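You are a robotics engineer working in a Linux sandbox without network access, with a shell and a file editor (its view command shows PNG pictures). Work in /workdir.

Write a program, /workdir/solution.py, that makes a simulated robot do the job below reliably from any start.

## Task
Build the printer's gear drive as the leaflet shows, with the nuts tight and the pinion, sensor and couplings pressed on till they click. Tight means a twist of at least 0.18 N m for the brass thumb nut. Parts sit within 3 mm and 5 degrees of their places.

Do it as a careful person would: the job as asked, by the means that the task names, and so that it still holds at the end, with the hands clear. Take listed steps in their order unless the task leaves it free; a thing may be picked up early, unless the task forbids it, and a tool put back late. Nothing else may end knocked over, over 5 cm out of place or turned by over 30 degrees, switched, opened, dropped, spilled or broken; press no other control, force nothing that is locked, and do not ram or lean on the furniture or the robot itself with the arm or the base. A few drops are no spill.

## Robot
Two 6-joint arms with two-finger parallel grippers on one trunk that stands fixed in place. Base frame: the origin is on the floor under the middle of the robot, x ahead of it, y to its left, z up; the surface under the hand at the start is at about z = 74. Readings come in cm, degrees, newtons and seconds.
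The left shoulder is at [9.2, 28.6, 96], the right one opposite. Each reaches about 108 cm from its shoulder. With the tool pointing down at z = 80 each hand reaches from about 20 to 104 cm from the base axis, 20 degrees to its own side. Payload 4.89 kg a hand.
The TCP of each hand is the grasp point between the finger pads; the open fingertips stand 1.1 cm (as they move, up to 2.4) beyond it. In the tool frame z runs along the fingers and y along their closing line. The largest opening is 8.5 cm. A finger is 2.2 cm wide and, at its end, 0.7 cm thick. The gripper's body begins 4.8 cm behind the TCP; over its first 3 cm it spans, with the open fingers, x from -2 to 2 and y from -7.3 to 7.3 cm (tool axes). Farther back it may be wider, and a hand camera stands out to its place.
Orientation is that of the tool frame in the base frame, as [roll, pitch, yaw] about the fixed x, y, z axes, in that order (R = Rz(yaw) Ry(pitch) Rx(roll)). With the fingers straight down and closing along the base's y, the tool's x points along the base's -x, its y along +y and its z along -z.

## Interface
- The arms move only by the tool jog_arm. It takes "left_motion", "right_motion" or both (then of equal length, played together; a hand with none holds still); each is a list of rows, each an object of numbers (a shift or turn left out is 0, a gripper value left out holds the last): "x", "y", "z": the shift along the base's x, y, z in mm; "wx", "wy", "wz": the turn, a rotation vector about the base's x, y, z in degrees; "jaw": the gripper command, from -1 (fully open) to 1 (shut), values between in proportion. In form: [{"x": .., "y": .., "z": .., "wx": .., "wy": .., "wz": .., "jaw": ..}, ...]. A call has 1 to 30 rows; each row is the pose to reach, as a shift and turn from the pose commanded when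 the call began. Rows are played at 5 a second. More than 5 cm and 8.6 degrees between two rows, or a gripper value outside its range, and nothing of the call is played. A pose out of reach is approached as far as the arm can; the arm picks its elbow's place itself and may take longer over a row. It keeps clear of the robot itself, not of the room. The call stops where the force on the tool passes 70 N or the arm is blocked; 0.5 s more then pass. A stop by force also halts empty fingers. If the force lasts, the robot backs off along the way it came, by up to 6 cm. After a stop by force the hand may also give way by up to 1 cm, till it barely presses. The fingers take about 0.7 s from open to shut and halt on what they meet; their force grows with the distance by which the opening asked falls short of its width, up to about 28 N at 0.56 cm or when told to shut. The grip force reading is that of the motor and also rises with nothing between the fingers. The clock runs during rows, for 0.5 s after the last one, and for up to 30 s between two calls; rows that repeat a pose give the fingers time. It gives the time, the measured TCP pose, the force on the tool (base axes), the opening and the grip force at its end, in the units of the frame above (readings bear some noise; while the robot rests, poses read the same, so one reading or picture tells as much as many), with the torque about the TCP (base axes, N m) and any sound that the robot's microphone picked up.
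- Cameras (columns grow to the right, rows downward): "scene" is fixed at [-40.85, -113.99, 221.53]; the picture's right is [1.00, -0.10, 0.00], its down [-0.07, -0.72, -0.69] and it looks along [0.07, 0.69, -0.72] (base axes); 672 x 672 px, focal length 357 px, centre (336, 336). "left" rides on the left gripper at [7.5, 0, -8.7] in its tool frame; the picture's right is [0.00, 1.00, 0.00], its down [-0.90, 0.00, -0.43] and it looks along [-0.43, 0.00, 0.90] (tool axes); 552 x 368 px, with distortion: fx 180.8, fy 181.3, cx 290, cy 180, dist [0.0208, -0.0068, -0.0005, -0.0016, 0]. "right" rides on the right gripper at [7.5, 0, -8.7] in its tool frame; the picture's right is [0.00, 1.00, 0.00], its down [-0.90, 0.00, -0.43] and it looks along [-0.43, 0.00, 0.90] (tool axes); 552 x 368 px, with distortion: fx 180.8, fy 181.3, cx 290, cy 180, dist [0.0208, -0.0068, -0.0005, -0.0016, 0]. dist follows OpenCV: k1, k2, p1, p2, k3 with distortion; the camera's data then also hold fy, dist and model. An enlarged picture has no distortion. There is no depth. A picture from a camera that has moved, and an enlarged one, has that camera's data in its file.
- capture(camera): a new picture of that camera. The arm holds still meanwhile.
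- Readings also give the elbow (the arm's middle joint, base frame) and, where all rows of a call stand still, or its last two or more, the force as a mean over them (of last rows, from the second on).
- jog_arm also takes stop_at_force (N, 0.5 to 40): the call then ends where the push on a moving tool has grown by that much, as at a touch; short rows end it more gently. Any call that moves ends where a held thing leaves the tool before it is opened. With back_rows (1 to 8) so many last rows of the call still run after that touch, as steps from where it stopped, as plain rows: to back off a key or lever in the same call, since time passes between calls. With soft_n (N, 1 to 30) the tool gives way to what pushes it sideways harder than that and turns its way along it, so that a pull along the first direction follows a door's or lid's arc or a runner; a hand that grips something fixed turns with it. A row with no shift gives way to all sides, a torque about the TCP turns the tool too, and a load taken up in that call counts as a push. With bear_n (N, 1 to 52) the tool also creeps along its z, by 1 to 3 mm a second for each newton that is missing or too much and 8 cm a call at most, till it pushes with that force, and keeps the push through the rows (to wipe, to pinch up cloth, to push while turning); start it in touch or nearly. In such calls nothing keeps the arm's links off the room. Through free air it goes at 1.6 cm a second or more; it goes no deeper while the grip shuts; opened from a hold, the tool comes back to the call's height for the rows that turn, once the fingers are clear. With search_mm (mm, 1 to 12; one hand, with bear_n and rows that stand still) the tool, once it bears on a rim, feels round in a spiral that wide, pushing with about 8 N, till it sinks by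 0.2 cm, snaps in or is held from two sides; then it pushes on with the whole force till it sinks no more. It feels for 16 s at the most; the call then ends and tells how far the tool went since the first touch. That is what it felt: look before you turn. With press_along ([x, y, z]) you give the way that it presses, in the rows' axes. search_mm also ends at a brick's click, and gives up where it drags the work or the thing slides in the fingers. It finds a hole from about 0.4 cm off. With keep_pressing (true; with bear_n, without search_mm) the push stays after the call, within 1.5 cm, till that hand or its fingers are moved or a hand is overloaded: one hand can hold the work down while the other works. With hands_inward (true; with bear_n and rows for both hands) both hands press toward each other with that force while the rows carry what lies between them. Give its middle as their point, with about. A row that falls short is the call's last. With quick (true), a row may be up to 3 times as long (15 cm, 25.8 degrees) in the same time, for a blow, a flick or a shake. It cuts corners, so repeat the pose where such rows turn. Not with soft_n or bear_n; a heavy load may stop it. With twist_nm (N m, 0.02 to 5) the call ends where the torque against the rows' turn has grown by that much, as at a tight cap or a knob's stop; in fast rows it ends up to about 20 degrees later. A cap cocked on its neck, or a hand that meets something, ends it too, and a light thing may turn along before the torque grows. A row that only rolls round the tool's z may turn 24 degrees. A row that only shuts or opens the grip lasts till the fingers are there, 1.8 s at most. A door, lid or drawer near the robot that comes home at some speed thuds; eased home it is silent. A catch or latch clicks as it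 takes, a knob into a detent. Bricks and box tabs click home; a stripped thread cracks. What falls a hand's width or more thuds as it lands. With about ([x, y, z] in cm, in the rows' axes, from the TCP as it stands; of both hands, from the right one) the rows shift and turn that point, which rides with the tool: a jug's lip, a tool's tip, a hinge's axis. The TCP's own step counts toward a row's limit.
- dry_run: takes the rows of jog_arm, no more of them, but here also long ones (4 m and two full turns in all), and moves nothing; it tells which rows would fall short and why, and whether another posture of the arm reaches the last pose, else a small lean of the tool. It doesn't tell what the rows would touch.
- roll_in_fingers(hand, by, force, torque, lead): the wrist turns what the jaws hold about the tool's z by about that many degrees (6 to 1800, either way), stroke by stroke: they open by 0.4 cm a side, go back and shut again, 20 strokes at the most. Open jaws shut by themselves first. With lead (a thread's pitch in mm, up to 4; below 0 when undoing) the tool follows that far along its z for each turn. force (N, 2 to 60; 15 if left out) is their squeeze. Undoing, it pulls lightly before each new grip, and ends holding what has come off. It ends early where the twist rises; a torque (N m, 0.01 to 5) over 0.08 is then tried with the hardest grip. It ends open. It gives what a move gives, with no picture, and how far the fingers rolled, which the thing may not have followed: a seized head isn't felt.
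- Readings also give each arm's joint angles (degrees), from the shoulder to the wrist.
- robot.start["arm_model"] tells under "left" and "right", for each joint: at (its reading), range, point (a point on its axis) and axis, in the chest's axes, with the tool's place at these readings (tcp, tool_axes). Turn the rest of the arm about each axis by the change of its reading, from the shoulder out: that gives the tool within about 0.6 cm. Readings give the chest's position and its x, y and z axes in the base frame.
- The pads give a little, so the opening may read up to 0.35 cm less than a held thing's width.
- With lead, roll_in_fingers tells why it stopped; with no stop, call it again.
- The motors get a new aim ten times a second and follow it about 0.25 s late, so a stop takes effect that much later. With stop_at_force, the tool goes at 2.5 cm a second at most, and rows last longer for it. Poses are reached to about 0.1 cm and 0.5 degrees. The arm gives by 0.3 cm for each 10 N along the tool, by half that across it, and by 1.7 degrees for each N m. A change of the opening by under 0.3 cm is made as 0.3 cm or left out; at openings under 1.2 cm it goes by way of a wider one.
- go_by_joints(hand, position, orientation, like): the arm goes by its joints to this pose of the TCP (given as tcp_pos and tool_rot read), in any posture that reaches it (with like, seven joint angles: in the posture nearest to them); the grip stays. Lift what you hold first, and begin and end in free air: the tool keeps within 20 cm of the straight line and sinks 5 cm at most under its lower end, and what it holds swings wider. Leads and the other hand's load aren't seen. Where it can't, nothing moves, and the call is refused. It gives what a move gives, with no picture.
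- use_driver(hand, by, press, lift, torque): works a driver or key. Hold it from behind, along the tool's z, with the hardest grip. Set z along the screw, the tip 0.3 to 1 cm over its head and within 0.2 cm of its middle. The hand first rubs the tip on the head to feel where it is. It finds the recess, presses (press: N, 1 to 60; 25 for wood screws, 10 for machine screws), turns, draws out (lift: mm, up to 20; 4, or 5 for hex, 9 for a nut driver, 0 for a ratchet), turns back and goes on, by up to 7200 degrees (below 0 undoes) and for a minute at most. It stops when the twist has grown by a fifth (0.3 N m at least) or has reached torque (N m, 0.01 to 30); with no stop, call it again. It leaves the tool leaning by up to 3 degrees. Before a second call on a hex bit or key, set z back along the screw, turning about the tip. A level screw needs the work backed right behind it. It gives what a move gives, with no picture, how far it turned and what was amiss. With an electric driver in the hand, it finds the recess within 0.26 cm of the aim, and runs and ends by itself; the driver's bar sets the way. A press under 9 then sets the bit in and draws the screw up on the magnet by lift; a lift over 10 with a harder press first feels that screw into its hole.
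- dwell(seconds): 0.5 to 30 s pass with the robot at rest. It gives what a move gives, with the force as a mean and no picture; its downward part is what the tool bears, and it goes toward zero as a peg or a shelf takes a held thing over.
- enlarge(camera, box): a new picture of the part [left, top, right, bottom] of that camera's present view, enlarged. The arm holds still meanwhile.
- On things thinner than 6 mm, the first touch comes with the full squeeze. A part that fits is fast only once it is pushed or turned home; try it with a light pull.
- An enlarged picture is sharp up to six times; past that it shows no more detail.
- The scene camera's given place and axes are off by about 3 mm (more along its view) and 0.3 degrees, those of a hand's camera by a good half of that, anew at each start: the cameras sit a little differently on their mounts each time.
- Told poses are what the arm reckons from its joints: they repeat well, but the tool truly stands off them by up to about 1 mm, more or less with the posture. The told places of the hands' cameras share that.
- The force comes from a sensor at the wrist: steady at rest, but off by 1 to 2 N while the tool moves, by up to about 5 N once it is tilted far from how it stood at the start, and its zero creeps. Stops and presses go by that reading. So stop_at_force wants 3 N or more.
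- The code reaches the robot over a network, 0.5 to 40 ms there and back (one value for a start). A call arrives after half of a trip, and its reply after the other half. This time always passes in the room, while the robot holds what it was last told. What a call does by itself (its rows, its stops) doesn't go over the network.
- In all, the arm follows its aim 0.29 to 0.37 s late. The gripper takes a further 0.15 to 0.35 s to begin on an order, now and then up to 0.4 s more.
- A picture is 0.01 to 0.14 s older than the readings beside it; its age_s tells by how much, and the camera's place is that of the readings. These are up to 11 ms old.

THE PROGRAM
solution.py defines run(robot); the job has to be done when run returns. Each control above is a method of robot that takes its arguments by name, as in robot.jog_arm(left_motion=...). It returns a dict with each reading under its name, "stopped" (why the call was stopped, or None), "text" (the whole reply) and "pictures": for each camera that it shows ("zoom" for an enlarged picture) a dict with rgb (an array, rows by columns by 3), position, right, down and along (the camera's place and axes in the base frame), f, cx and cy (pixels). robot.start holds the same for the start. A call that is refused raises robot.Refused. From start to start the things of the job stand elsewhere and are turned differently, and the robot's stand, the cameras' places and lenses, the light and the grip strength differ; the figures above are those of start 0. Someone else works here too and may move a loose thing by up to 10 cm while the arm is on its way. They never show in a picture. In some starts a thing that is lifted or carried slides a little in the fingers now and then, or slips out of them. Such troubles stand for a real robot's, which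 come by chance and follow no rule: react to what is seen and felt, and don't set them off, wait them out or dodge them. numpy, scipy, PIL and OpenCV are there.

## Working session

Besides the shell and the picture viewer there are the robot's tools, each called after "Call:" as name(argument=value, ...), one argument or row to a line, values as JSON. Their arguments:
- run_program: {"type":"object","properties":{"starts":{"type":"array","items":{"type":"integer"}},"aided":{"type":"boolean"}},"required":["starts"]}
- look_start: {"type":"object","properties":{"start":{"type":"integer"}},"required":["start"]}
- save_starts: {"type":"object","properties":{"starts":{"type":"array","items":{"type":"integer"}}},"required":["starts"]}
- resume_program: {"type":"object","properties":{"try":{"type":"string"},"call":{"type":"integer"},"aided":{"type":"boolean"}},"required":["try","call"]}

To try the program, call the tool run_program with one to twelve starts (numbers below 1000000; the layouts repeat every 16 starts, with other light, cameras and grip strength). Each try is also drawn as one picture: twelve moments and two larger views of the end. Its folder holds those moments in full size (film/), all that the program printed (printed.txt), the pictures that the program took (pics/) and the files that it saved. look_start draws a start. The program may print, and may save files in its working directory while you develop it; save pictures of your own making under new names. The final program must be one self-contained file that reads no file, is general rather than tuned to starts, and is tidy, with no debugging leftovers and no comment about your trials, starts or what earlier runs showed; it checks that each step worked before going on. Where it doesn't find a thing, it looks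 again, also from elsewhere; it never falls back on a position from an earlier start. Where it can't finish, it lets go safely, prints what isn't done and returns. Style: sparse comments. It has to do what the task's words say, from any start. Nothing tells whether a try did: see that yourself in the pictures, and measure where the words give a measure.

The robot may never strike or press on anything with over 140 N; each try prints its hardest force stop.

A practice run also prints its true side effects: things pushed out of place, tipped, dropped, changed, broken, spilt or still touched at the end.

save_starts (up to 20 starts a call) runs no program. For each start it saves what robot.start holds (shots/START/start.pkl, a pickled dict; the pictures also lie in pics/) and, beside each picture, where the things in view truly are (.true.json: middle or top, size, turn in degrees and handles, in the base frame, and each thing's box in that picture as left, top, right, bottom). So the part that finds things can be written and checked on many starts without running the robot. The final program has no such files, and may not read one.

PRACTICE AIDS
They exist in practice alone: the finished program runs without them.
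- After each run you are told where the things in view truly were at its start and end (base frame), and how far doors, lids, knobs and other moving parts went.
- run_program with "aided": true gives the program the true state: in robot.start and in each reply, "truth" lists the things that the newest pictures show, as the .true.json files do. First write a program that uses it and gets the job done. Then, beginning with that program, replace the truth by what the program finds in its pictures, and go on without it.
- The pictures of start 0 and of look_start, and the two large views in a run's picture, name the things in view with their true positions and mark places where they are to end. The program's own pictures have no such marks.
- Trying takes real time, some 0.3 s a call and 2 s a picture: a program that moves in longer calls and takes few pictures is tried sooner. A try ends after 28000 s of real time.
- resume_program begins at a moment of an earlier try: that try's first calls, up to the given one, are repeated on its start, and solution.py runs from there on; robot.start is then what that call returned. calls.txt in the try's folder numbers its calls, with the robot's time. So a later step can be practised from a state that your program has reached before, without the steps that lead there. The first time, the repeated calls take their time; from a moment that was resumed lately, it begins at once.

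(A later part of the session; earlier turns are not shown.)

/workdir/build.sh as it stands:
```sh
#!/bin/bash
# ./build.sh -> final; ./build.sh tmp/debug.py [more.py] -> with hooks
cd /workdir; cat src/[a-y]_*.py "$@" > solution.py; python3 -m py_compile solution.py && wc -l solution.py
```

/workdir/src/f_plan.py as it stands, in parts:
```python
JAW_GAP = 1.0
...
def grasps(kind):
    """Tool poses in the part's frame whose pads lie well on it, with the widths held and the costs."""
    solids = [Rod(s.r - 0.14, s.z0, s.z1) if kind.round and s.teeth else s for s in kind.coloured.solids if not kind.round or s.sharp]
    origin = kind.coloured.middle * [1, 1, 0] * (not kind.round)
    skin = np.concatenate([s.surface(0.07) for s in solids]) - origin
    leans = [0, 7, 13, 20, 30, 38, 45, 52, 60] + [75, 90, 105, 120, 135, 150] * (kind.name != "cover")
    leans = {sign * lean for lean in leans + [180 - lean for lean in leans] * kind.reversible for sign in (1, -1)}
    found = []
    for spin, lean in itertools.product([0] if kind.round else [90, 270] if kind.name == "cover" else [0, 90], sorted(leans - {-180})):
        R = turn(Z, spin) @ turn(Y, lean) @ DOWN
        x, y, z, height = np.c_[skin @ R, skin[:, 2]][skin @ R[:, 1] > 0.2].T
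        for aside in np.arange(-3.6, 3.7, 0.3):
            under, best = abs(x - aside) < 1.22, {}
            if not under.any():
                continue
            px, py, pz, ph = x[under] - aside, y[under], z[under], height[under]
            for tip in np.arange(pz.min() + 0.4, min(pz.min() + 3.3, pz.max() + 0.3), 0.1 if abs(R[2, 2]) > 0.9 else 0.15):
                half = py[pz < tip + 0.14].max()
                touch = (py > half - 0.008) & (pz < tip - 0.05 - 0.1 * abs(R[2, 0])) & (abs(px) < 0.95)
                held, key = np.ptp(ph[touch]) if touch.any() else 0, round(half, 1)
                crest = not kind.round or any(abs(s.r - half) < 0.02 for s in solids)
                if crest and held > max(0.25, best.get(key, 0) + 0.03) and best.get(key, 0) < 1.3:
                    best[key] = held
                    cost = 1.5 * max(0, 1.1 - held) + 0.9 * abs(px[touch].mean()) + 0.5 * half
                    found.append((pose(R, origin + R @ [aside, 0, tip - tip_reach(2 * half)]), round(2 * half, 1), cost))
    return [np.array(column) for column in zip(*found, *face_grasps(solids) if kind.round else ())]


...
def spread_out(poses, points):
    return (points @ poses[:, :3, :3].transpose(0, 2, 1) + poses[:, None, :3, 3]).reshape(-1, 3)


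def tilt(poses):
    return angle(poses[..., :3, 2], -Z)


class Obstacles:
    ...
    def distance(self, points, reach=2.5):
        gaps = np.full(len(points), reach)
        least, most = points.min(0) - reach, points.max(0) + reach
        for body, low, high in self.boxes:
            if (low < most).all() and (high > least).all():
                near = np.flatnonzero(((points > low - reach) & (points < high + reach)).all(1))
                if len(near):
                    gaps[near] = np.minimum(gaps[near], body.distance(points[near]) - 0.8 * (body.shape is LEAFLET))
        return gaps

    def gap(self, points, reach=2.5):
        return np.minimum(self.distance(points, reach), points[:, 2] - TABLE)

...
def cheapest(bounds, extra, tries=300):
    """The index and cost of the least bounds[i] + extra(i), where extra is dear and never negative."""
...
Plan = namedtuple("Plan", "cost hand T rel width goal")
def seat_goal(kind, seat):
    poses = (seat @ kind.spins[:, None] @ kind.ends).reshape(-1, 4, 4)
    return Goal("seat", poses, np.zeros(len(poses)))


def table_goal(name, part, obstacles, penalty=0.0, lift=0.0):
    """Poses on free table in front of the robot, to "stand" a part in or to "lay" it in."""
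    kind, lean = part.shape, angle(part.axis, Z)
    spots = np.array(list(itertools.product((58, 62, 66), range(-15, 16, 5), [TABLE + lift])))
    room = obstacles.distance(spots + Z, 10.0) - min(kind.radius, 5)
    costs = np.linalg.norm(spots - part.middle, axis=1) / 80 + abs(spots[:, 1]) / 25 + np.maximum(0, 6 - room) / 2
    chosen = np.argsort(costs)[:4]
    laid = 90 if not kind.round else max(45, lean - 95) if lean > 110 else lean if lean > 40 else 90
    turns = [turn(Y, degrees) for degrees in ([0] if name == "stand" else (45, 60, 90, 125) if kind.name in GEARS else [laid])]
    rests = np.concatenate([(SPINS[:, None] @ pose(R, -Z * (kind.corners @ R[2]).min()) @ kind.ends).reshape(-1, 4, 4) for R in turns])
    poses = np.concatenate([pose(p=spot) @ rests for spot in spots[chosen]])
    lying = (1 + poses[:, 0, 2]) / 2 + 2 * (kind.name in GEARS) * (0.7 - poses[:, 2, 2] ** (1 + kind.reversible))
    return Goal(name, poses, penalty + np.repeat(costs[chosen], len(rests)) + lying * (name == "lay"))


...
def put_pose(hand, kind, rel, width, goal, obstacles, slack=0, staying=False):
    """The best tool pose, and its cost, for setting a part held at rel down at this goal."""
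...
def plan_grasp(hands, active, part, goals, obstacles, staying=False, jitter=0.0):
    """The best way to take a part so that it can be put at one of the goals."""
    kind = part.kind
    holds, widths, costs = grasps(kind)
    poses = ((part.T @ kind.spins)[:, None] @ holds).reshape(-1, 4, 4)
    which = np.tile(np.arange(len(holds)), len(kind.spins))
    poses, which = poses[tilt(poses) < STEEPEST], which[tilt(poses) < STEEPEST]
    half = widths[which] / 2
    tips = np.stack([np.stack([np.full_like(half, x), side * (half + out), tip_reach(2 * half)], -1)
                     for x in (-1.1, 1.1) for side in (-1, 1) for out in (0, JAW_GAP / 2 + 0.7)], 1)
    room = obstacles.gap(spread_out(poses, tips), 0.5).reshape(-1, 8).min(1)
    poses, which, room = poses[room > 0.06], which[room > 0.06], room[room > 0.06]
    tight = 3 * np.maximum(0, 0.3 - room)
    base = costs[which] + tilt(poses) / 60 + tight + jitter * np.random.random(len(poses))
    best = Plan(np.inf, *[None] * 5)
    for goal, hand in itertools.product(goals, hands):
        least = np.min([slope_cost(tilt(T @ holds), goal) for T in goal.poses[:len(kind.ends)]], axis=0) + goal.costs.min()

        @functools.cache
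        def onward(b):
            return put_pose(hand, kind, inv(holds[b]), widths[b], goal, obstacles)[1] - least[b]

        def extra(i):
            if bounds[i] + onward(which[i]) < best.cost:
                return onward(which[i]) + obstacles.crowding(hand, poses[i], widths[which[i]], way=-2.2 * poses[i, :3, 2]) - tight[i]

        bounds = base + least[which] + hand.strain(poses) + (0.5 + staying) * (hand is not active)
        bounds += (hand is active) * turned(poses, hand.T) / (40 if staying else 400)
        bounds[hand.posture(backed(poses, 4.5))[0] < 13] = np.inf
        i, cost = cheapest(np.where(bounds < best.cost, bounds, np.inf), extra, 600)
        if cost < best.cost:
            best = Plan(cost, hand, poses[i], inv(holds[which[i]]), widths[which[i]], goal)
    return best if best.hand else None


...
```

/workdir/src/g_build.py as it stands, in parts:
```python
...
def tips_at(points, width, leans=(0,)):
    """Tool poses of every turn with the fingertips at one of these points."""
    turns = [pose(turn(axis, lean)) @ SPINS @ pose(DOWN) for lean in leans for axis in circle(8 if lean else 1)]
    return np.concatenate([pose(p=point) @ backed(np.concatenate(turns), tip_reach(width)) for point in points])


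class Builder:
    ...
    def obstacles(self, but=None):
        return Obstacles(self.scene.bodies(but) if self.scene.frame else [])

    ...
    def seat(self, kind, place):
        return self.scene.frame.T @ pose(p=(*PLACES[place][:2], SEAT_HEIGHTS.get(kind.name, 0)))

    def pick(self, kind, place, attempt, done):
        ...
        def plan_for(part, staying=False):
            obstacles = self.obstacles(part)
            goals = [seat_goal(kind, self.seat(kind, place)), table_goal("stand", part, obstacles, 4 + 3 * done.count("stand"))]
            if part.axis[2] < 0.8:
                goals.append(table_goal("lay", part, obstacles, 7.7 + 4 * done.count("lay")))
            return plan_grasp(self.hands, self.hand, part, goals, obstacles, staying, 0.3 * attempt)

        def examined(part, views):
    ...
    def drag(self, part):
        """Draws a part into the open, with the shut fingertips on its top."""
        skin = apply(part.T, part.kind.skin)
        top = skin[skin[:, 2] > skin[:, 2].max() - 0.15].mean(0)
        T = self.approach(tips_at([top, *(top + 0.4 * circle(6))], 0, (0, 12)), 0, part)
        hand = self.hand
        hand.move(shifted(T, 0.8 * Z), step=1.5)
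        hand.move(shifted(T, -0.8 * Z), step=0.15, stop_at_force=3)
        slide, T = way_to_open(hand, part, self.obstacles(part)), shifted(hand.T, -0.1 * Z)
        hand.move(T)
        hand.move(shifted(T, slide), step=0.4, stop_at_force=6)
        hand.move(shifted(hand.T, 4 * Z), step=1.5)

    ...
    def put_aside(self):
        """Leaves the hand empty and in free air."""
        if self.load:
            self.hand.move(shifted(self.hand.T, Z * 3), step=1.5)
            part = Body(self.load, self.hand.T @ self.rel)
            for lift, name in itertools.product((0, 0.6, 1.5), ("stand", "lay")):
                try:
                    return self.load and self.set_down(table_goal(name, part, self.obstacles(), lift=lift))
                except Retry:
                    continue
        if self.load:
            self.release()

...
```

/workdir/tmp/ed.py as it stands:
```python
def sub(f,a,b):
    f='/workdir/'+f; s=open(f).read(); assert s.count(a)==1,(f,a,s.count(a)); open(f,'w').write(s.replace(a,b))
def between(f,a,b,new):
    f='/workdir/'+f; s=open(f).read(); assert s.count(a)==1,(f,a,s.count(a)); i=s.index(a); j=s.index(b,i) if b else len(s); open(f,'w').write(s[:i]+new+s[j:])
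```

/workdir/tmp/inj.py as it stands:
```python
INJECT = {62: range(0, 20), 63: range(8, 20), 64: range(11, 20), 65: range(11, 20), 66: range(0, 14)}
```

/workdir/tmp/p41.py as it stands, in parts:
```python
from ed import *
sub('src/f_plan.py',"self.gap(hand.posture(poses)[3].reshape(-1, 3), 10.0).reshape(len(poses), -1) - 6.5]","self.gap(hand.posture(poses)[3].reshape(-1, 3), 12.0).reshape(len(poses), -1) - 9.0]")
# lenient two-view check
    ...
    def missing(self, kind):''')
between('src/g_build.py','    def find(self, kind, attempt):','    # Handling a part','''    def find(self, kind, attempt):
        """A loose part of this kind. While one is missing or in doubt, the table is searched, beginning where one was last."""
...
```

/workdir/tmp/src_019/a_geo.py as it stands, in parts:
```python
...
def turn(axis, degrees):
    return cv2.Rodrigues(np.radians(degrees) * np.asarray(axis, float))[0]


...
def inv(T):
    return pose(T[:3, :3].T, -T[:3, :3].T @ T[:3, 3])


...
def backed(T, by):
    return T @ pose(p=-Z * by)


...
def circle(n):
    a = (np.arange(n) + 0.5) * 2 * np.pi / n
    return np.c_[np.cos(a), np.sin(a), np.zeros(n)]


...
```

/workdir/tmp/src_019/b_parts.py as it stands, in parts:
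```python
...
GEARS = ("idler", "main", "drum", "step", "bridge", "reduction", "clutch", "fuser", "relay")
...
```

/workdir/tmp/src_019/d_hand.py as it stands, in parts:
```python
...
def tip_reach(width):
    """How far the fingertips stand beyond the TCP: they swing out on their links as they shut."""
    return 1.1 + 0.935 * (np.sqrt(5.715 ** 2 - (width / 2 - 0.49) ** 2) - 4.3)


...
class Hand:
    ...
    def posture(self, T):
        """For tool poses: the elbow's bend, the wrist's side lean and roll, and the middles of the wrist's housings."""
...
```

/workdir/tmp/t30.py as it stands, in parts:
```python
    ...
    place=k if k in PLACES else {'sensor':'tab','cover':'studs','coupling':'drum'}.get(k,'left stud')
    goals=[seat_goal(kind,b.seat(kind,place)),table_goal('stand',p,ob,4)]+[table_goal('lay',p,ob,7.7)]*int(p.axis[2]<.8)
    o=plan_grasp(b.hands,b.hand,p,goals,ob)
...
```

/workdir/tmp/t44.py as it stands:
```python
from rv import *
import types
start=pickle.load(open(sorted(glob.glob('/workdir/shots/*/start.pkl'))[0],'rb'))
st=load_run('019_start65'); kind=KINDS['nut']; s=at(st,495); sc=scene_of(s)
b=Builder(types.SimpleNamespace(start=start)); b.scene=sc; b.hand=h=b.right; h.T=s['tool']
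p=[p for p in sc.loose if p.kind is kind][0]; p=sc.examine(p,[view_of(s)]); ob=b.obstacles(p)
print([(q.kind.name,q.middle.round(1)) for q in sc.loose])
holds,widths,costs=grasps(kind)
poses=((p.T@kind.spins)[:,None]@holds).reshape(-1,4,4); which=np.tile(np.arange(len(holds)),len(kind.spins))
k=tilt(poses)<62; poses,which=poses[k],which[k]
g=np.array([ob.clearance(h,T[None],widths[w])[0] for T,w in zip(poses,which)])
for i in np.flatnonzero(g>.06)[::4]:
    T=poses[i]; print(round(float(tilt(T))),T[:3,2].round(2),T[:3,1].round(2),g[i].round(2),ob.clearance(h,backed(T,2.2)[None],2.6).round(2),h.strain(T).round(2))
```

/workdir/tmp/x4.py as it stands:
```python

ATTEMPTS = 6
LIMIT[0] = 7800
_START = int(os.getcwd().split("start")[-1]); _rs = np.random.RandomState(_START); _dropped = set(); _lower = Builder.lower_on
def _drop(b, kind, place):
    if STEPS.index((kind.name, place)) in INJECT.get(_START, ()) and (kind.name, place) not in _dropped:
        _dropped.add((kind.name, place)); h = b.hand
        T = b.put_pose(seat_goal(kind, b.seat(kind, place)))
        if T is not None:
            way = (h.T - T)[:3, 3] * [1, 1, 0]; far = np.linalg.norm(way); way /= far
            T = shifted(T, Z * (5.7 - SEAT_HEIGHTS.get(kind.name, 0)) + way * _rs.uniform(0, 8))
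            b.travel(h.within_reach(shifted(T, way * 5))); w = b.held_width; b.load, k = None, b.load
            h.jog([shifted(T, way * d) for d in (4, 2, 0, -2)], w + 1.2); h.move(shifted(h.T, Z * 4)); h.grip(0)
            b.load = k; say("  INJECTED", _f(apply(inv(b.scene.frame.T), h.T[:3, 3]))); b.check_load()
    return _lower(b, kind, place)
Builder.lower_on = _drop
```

```bash
cd /workdir/tmp; cat > p45.py <<'E'
from ed import *
between('src/f_plan.py','    half = widths[which] / 2\n','    tight = 3','''    room = np.full(len(poses), 0.5)
    for back in (0, 1.3, 2.6):
        half = widths[which] / 2
        corners = np.stack([np.stack([np.full_like(half, x), side * (half + out), tip_reach(2 * half) - back], -1)
                            for x in (-1.1, 1.1) for side in (-1, 1) for out in (0, JAW_GAP / 2 + 0.7)], 1)
        room = np.minimum(room, obstacles.gap(spread_out(poses, corners), 0.5).reshape(-1, 8).min(1))
        poses, which, room = poses[room > 0.06], which[room > 0.06], room[room > 0.06]
''')
sub('src/f_plan.py',"least, most = points.min(0) - reach, points.max(0) + reach","least, most = points.min(0, initial=np.inf) - reach, points.max(0, initial=-np.inf) + reach")
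sub('src/f_plan.py',"[75, 90, 105, 120, 135, 150] *","[75, 90, 105, 120, 135, 150, 167, 180] *")
sub('src/f_plan.py','''to "stand" a part in or to "lay" it in."""''','''to "stand" a part in, to "lay" it in or to "carry" it to as it is."""''')
sub('src/f_plan.py','''    turns = [turn(Y, degrees) for degrees in ([0] if name == "stand" else (45, 60, 90, 125) if kind.name in GEARS else [laid])]
''','''    tilts = [0] if name == "stand" else (45, 60, 90, 125) if kind.name in GEARS else [laid]
    turns = [part.T[:3, :3]] if name == "carry" else [turn(Y, degrees) for degrees in tilts]
''')
sub('src/g_build.py','''                goals.append(table_goal("lay", part, obstacles, 7.7 + 4 * done.count("lay")))
''','''                goals.append(table_goal("lay", part, obstacles, 7.7 + 4 * done.count("lay")))
                goals += [table_goal("carry", part, obstacles, 16)] * ("carry" not in done)
''')
sub('src/g_build.py','("stand", "lay")):','("stand", "lay", "carry")):')
sub('src/g_build.py',"tips_at([top, *(top + 0.4 * circle(6))], 0, (0, 12)), 0, part)","tips_at([top, *(top + 0.4 * circle(6))], 0, (0, 12, 25)), 0, part)")
E
python p45.py;  python - <<'E'
s=open('t30.py').read()
s=s.replace("[table_goal('lay',p,ob,7.7)]*int","[table_goal('lay',p,ob,7.7),table_goal('carry',p,ob,16)]*int")
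open('t30.py','w').write(s)
E
python t30.py 019_start65:nut:495 019_start65:nut:495:497 019_start62:sensor:83 019_start62:sensor:119 019_start63:pinion:75:79 019_start63:sleeve:327 ; cat fake.py | head -70
```

```text
019_start65:nut:495 [ 82.52 -18.85  74.75] t0 s0.89 None 9.5s
019_start65:nut:495:497 [ 82.52 -18.8   74.75] t0 s0.74 None 9.4s
019_start62:sensor:83 [93.89 -4.7  75.1 ] t180 s0.74 ('right', 'carry', 'cost 18.35 w 2.6 tilt 13 lean 167 face False') 0.5s
    way [[0.0, 0.0, 4.0]] 0.0s
019_start62:sensor:119 [94.17 -1.65 75.05] t174 s0.75 ('right', 'carry', 'cost 18.16 w 2.6 tilt 19 lean 167 face False') 2.5s
    way [[0.0, 0.0, 4.0]] 0.0s
019_start63:pinion:75:79 [ 72.81 -43.66  75.17] t90 s0.62 ('right', 'stand', 'cost 9.85 w 1.2 tilt 52 lean 38 face False') 0.8s
    way [[0.0, 0.0, 4.0]] 0.0s
019_start63:sleeve:327 [80.21 -0.38 78.27] t73 s0.63 None 1.0s
"""Offline logic test: perfect perception, kinematic robot."""
from dev import *
import time,sys
scenes=pickle.load(open('/workdir/tmp/scenes.pkl','rb'))
class Fake:
    class Refused(Exception): pass
    def __init__(self,s):
        self.start=pickle.load(open(f'/workdir/shots/{s}/start.pkl','rb')); self.r=dict(self.start); self.rows=0; self.worst=9
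    def jog_arm(self,**k):
        side='left' if 'left_motion' in k else 'right'; rows=k[side+'_motion']; h=B.left if side=='left' else B.right
        assert 1<=len(rows)<=30; prev=np.zeros(6); Ts=[]
        for r in rows:
            v=np.array([r[a] for a in('x','y','z','wx','wy','wz')]); assert np.linalg.norm((v-prev)[:3])<=50
            R=Rotation.from_rotvec(v[3:],degrees=True); assert (R*Rotation.from_rotvec(prev[3:],degrees=True).inv()).magnitude()<np.radians(8.6); prev=v
            Ts.append(pose(R.as_matrix()@h.T[:3,:3],h.T[:3,3]+v[:3]/10))
        T=Ts[-1]; self.rows+=len(rows)+2.5
        if 'search_mm' in k: T=T.copy(); T[2,3]-=(T@B.rel)[2,3]-77-SEAT_HEIGHTS.get(B.load.name,0)-(2.7 if (T@B.rel)[2,2]<0 else 0)-(.1 if (T@B.rel)[2,2]<0 and B.load.name=='sleeve' else 0)
        g=B.obstacles().clearance(h,np.array(Ts),B.held_width if B.load else min(h.width,LASTW[0]))
        if g.min()<0.0 and not PICKING[0]: print('      COLL',g.min().round(2),Ts[g.argmin()][:3,3])
        self.r[side+'_tcp_pos']=T[:3,3]; self.r[side+'_tool_rot']=Rotation.from_matrix(T[:3,:3]).as_euler('xyz',degrees=True)
        if 'jaw' in rows[-1]: self.r[side+'_width']=(1-rows[-1]['jaw'])*4.27 or LASTW[0]
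        PICKING[0]='stop_at_force' in k or PICKING[0] and not B.load
        self.r['text']='heard: snap' if k.get('bear_n',0)>(25 if POKE else 10) else ''; self.r['stopped']=None; return dict(self.r)
    def roll_in_fingers(self,**k): return dict(self.r,stopped='torque asked')
LASTW=[1.2]; PICKING=[False]
_pg=plan_grasp
def plan_grasp(*a):
    t=time.time(); o=_pg(*a); p=a[2]
    if o: LASTW[0]=o.width
    if a[5] or not o:
        if not o or o.cost>2.6 or time.time()-t>1 or VERB: print('   ',p.kind.name,p.middle.round(1),round(angle(p.axis,Z)),o and (o.hand.side,o.goal.name,f"cost {o.cost:.2f} w {o.width} tilt {tilt(o.T):.0f} lean {tilt(inv(o.rel)):.0f} tip {apply(inv(o.rel), Z * tip_reach(o.width)).round(2)} gap {a[4].clearance(o.hand,o.T[None],o.width)[0]:.2f}"),round(time.time()-t,1))
    PICKING[0]=bool(a[5])
    return o
import dev; dev.plan_grasp=plan_grasp
Hand.look=lambda h,p,s:None
Scene.examine=lambda s,p,v:p
Scene.scan=lambda s,*v:None
Builder.see_load=lambda b:None
Scene.track_frame=lambda s,*a:1
Scene.shows=lambda s,*a:1
Scene.missing=lambda s,k:0
Builder.review=lambda b,k:None
POKE='-p' in sys.argv
VERB='-v' in sys.argv
for s in [int(a) for a in sys.argv[1:] if a[0]!='-'] or range(16):
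    d=scenes[s]; rb=Fake(s); B=Builder(rb); sc=B.scene; t=time.time()
    sc.frame=Body(FRAME,d['frame']); sc.boards=[Body(BOARDS[i],T) for i,T in d['boards']]; sc.leaflet=d['leaflet'] is not None and Body(LEAFLET,d['leaflet'])
    sc.loose=[Part(Body(KINDS[n],T)) for n,T in d['loose']]
    B.park(B.left); B.park(B.right); print('layout',s)
    for n,p in STEPS:
        if not any(q.kind.name==n for q in sc.loose): print('    none',n); continue
        try: B.mount(KINDS[n],p)
        except Stuck as e: print('STUCK',e)
    print('  rows time',round(rb.rows/5),'cpu',round(time.time()-t))
```

```bash
cd /workdir/tmp; cat >> t44.py <<'E'
import dev
_c=dev.cheapest
def ch(b,e,t=300):
    o=_c(b,e,t)
    if t==600: print('cheapest',np.isfinite(b).sum(),len(b),o)
    return o
dev.cheapest=ch
goals=[seat_goal(kind,b.seat(kind,'front stud')),table_goal('stand',p,ob,4)]
print(plan_grasp(b.hands,h,p,goals,ob))
for i in np.flatnonzero(g>.06)[::6]:
    w=which[i]; print(round(float(tilt(holds[w]))),holds[w][:3,3].round(2),[round(put_pose(h,kind,inv(holds[w]),2.6,G,ob)[1],2) for G in goals], h.posture(backed(poses[i],4.5))[0].round())
E
python t44.py | tail -18 | cut -c1-200
```

```text
52 [ 0.    0.79 -0.62] [ 1. -0. -0.] 0.15 [1.1] 0.18
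cheapest 65 6624 (None, inf)
cheapest 4764 6624 (None, inf)
cheapest 504 6624 (None, inf)
cheapest 5693 6624 (None, inf)
None
45 [-1.41  0.    2.69] [inf, np.float64(5.11)] 73.0
38 [-1.73  0.    2.71] [inf, np.float64(5.21)] 73.0
20 [-1.1   0.    3.03] [np.float64(4.0), np.float64(4.65)] 70.0
20 [-1.32  0.    2.74] [np.float64(4.01), np.float64(4.99)] 71.0
13 [-1.26  0.    2.81] [np.float64(1.69), np.float64(4.53)] 69.0
30 [1.92 0.   2.72] [inf, np.float64(5.23)] 82.0
7 [1.24 0.   2.68] [np.float64(0.65), np.float64(4.59)] 67.0
13 [1.24 0.   2.71] [np.float64(1.98), np.float64(4.82)] 69.0
20 [1.35 0.   2.83] [np.float64(4.07), np.float64(4.72)] 71.0
30 [1.58 0.   2.74] [inf, np.float64(5.17)] 72.0
38 [1.4  0.   2.77] [inf, np.float64(5.05)] 73.0
45 [1.3  0.   2.58] [inf, np.float64(5.5)] 73.0
```

```bash
cd /workdir/tmp; cat > p46.py <<'E'
from ed import *
between('src/f_plan.py','    room = np.full(len(poses), 0.5)\n','    tight = 3','''    half = widths[which] / 2
    tips = np.stack([np.stack([np.full_like(half, x), side * (half + out), tip_reach(2 * half)], -1)
                     for x in (-1.1, 1.1) for side in (-1, 1) for out in (0, JAW_GAP / 2 + 0.7)], 1)
    room = obstacles.gap(spread_out(poses, tips), 0.5).reshape(-1, 8).min(1)
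    poses, which, room = poses[room > 0.06], which[room > 0.06], room[room > 0.06]
''')
sub('src/f_plan.py','''        i, cost = cheapest(np.where(bounds < best.cost, bounds, np.inf), extra, 600)
        if cost < best.cost:
            best = Plan(cost, hand, poses[i], inv(holds[which[i]]), widths[which[i]], goal)
''','''        for share in (1, 0.1):
            sample = (bounds < best.cost) & (np.random.random(len(bounds)) < share)
            i, cost = cheapest(np.where(sample, bounds, np.inf), extra, 600)
            if cost < best.cost:
                best = Plan(cost, hand, poses[i], inv(holds[which[i]]), widths[which[i]], goal)
''')
E
python p46.py; python t30.py 019_start65:nut:495 019_start65:nut:495:497 019_start62:sensor:83 019_start63:sleeve:327; for g in "0 1 2 3" "4 5 6 7" "8 9 10 11" "12 13 14 15"; do (timeout 560 python fake.py $g > "f_${g// /_}.txt" 2>&1 &) ; done; sleep 240; cat f_0_1_2_3.txt f_4_5_6_7.txt f_8_9_10_11.txt f_12_13_14_15.txt | grep -v "COLL -0.0 " | grep -i "layout\|stuck\|none\|coll\|error\|rows\| for " | cut -c1-150; nproc
```

```text
019_start65:nut:495 [ 82.52 -18.85  74.75] t0 s0.89 ('right', 'stand', 'cost 7.27 w 2.6 tilt 13 lean 13 face False') 22.2s
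    way [[-1.4, -1.4, 0.2], [-1.4, -1.4, 4.0]] 1.1s
019_start65:nut:495:497 [ 82.52 -18.8   74.75] t0 s0.74 ('right', 'seat', 'cost 7.78 w 2.6 tilt 20 lean 20 face False') 19.1s
    way [[-1.4, -1.4, 0.2], [-1.4, -1.4, 4.0]] 1.0s
019_start62:sensor:83 [93.89 -4.7  75.1 ] t180 s0.74 ('right', 'carry', 'cost 18.35 w 2.6 tilt 13 lean 167 face False') 0.5s
    way [[0.0, 0.0, 4.0]] 0.0s
019_start63:sleeve:327 [80.21 -0.38 78.27] t73 s0.63 None 6.9s
layout 0
  rows time 551 cpu 53
layout 1
  rows time 526 cpu 54
layout 2
  rows time 567 cpu 74
layout 3
  rows time 530 cpu 52
2
```

```bash
cd /workdir/tmp; sleep 45; cat f_0_1_2_3.txt f_4_5_6_7.txt f_8_9_10_11.txt f_12_13_14_15.txt | grep -v "COLL -0.0 " | grep -i "layout\|stuck\|none\|coll\|error\|rows\| for " | cut -c1-150 | tr '\n' ';'; pgrep -f fake.py
```

```text
layout 0;  rows time 551 cpu 53;layout 1;  rows time 526 cpu 54;layout 2;  rows time 567 cpu 74;layout 3;  rows time 530 cpu 52;layout 4;  rows time 540 cpu 55;layout 5;      COLL -0.01 [64.61  -0.803 76.63 ];  rows time 617 cpu 94;layout 6;  rows time 522 cpu 54;layout 7;  rows time 554 cpu 43;layout 8;  rows time 514 cpu 62;layout 9;  rows time 529 cpu 66;layout 10;  rows time 589 cpu 81;layout 11;  rows time 547 cpu 42;layout 12;  rows time 547 cpu 102;layout 13;  rows time 527 cpu 59;layout 14;  rows time 529 cpu 59;layout 15;  rows time 528 cpu 44;
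```

```bash
cd /workdir && sed -i 's/^INJECT = .*/INJECT = {62: range(0, 11), 65: range(11, 20), 74: range(0, 20), 75: range(5, 20), 76: range(11, 20), 77: range(14, 20)}/' tmp/inj.py && sed -i 's/^ATTEMPTS = .*/ATTEMPTS = 9/' tmp/x4.py && ./build.sh tmp/debug.py tmp/x4.py tmp/inj.py && rm -rf tmp/src_020 && cp -r src tmp/src_020
```

```text
1776 solution.py
```

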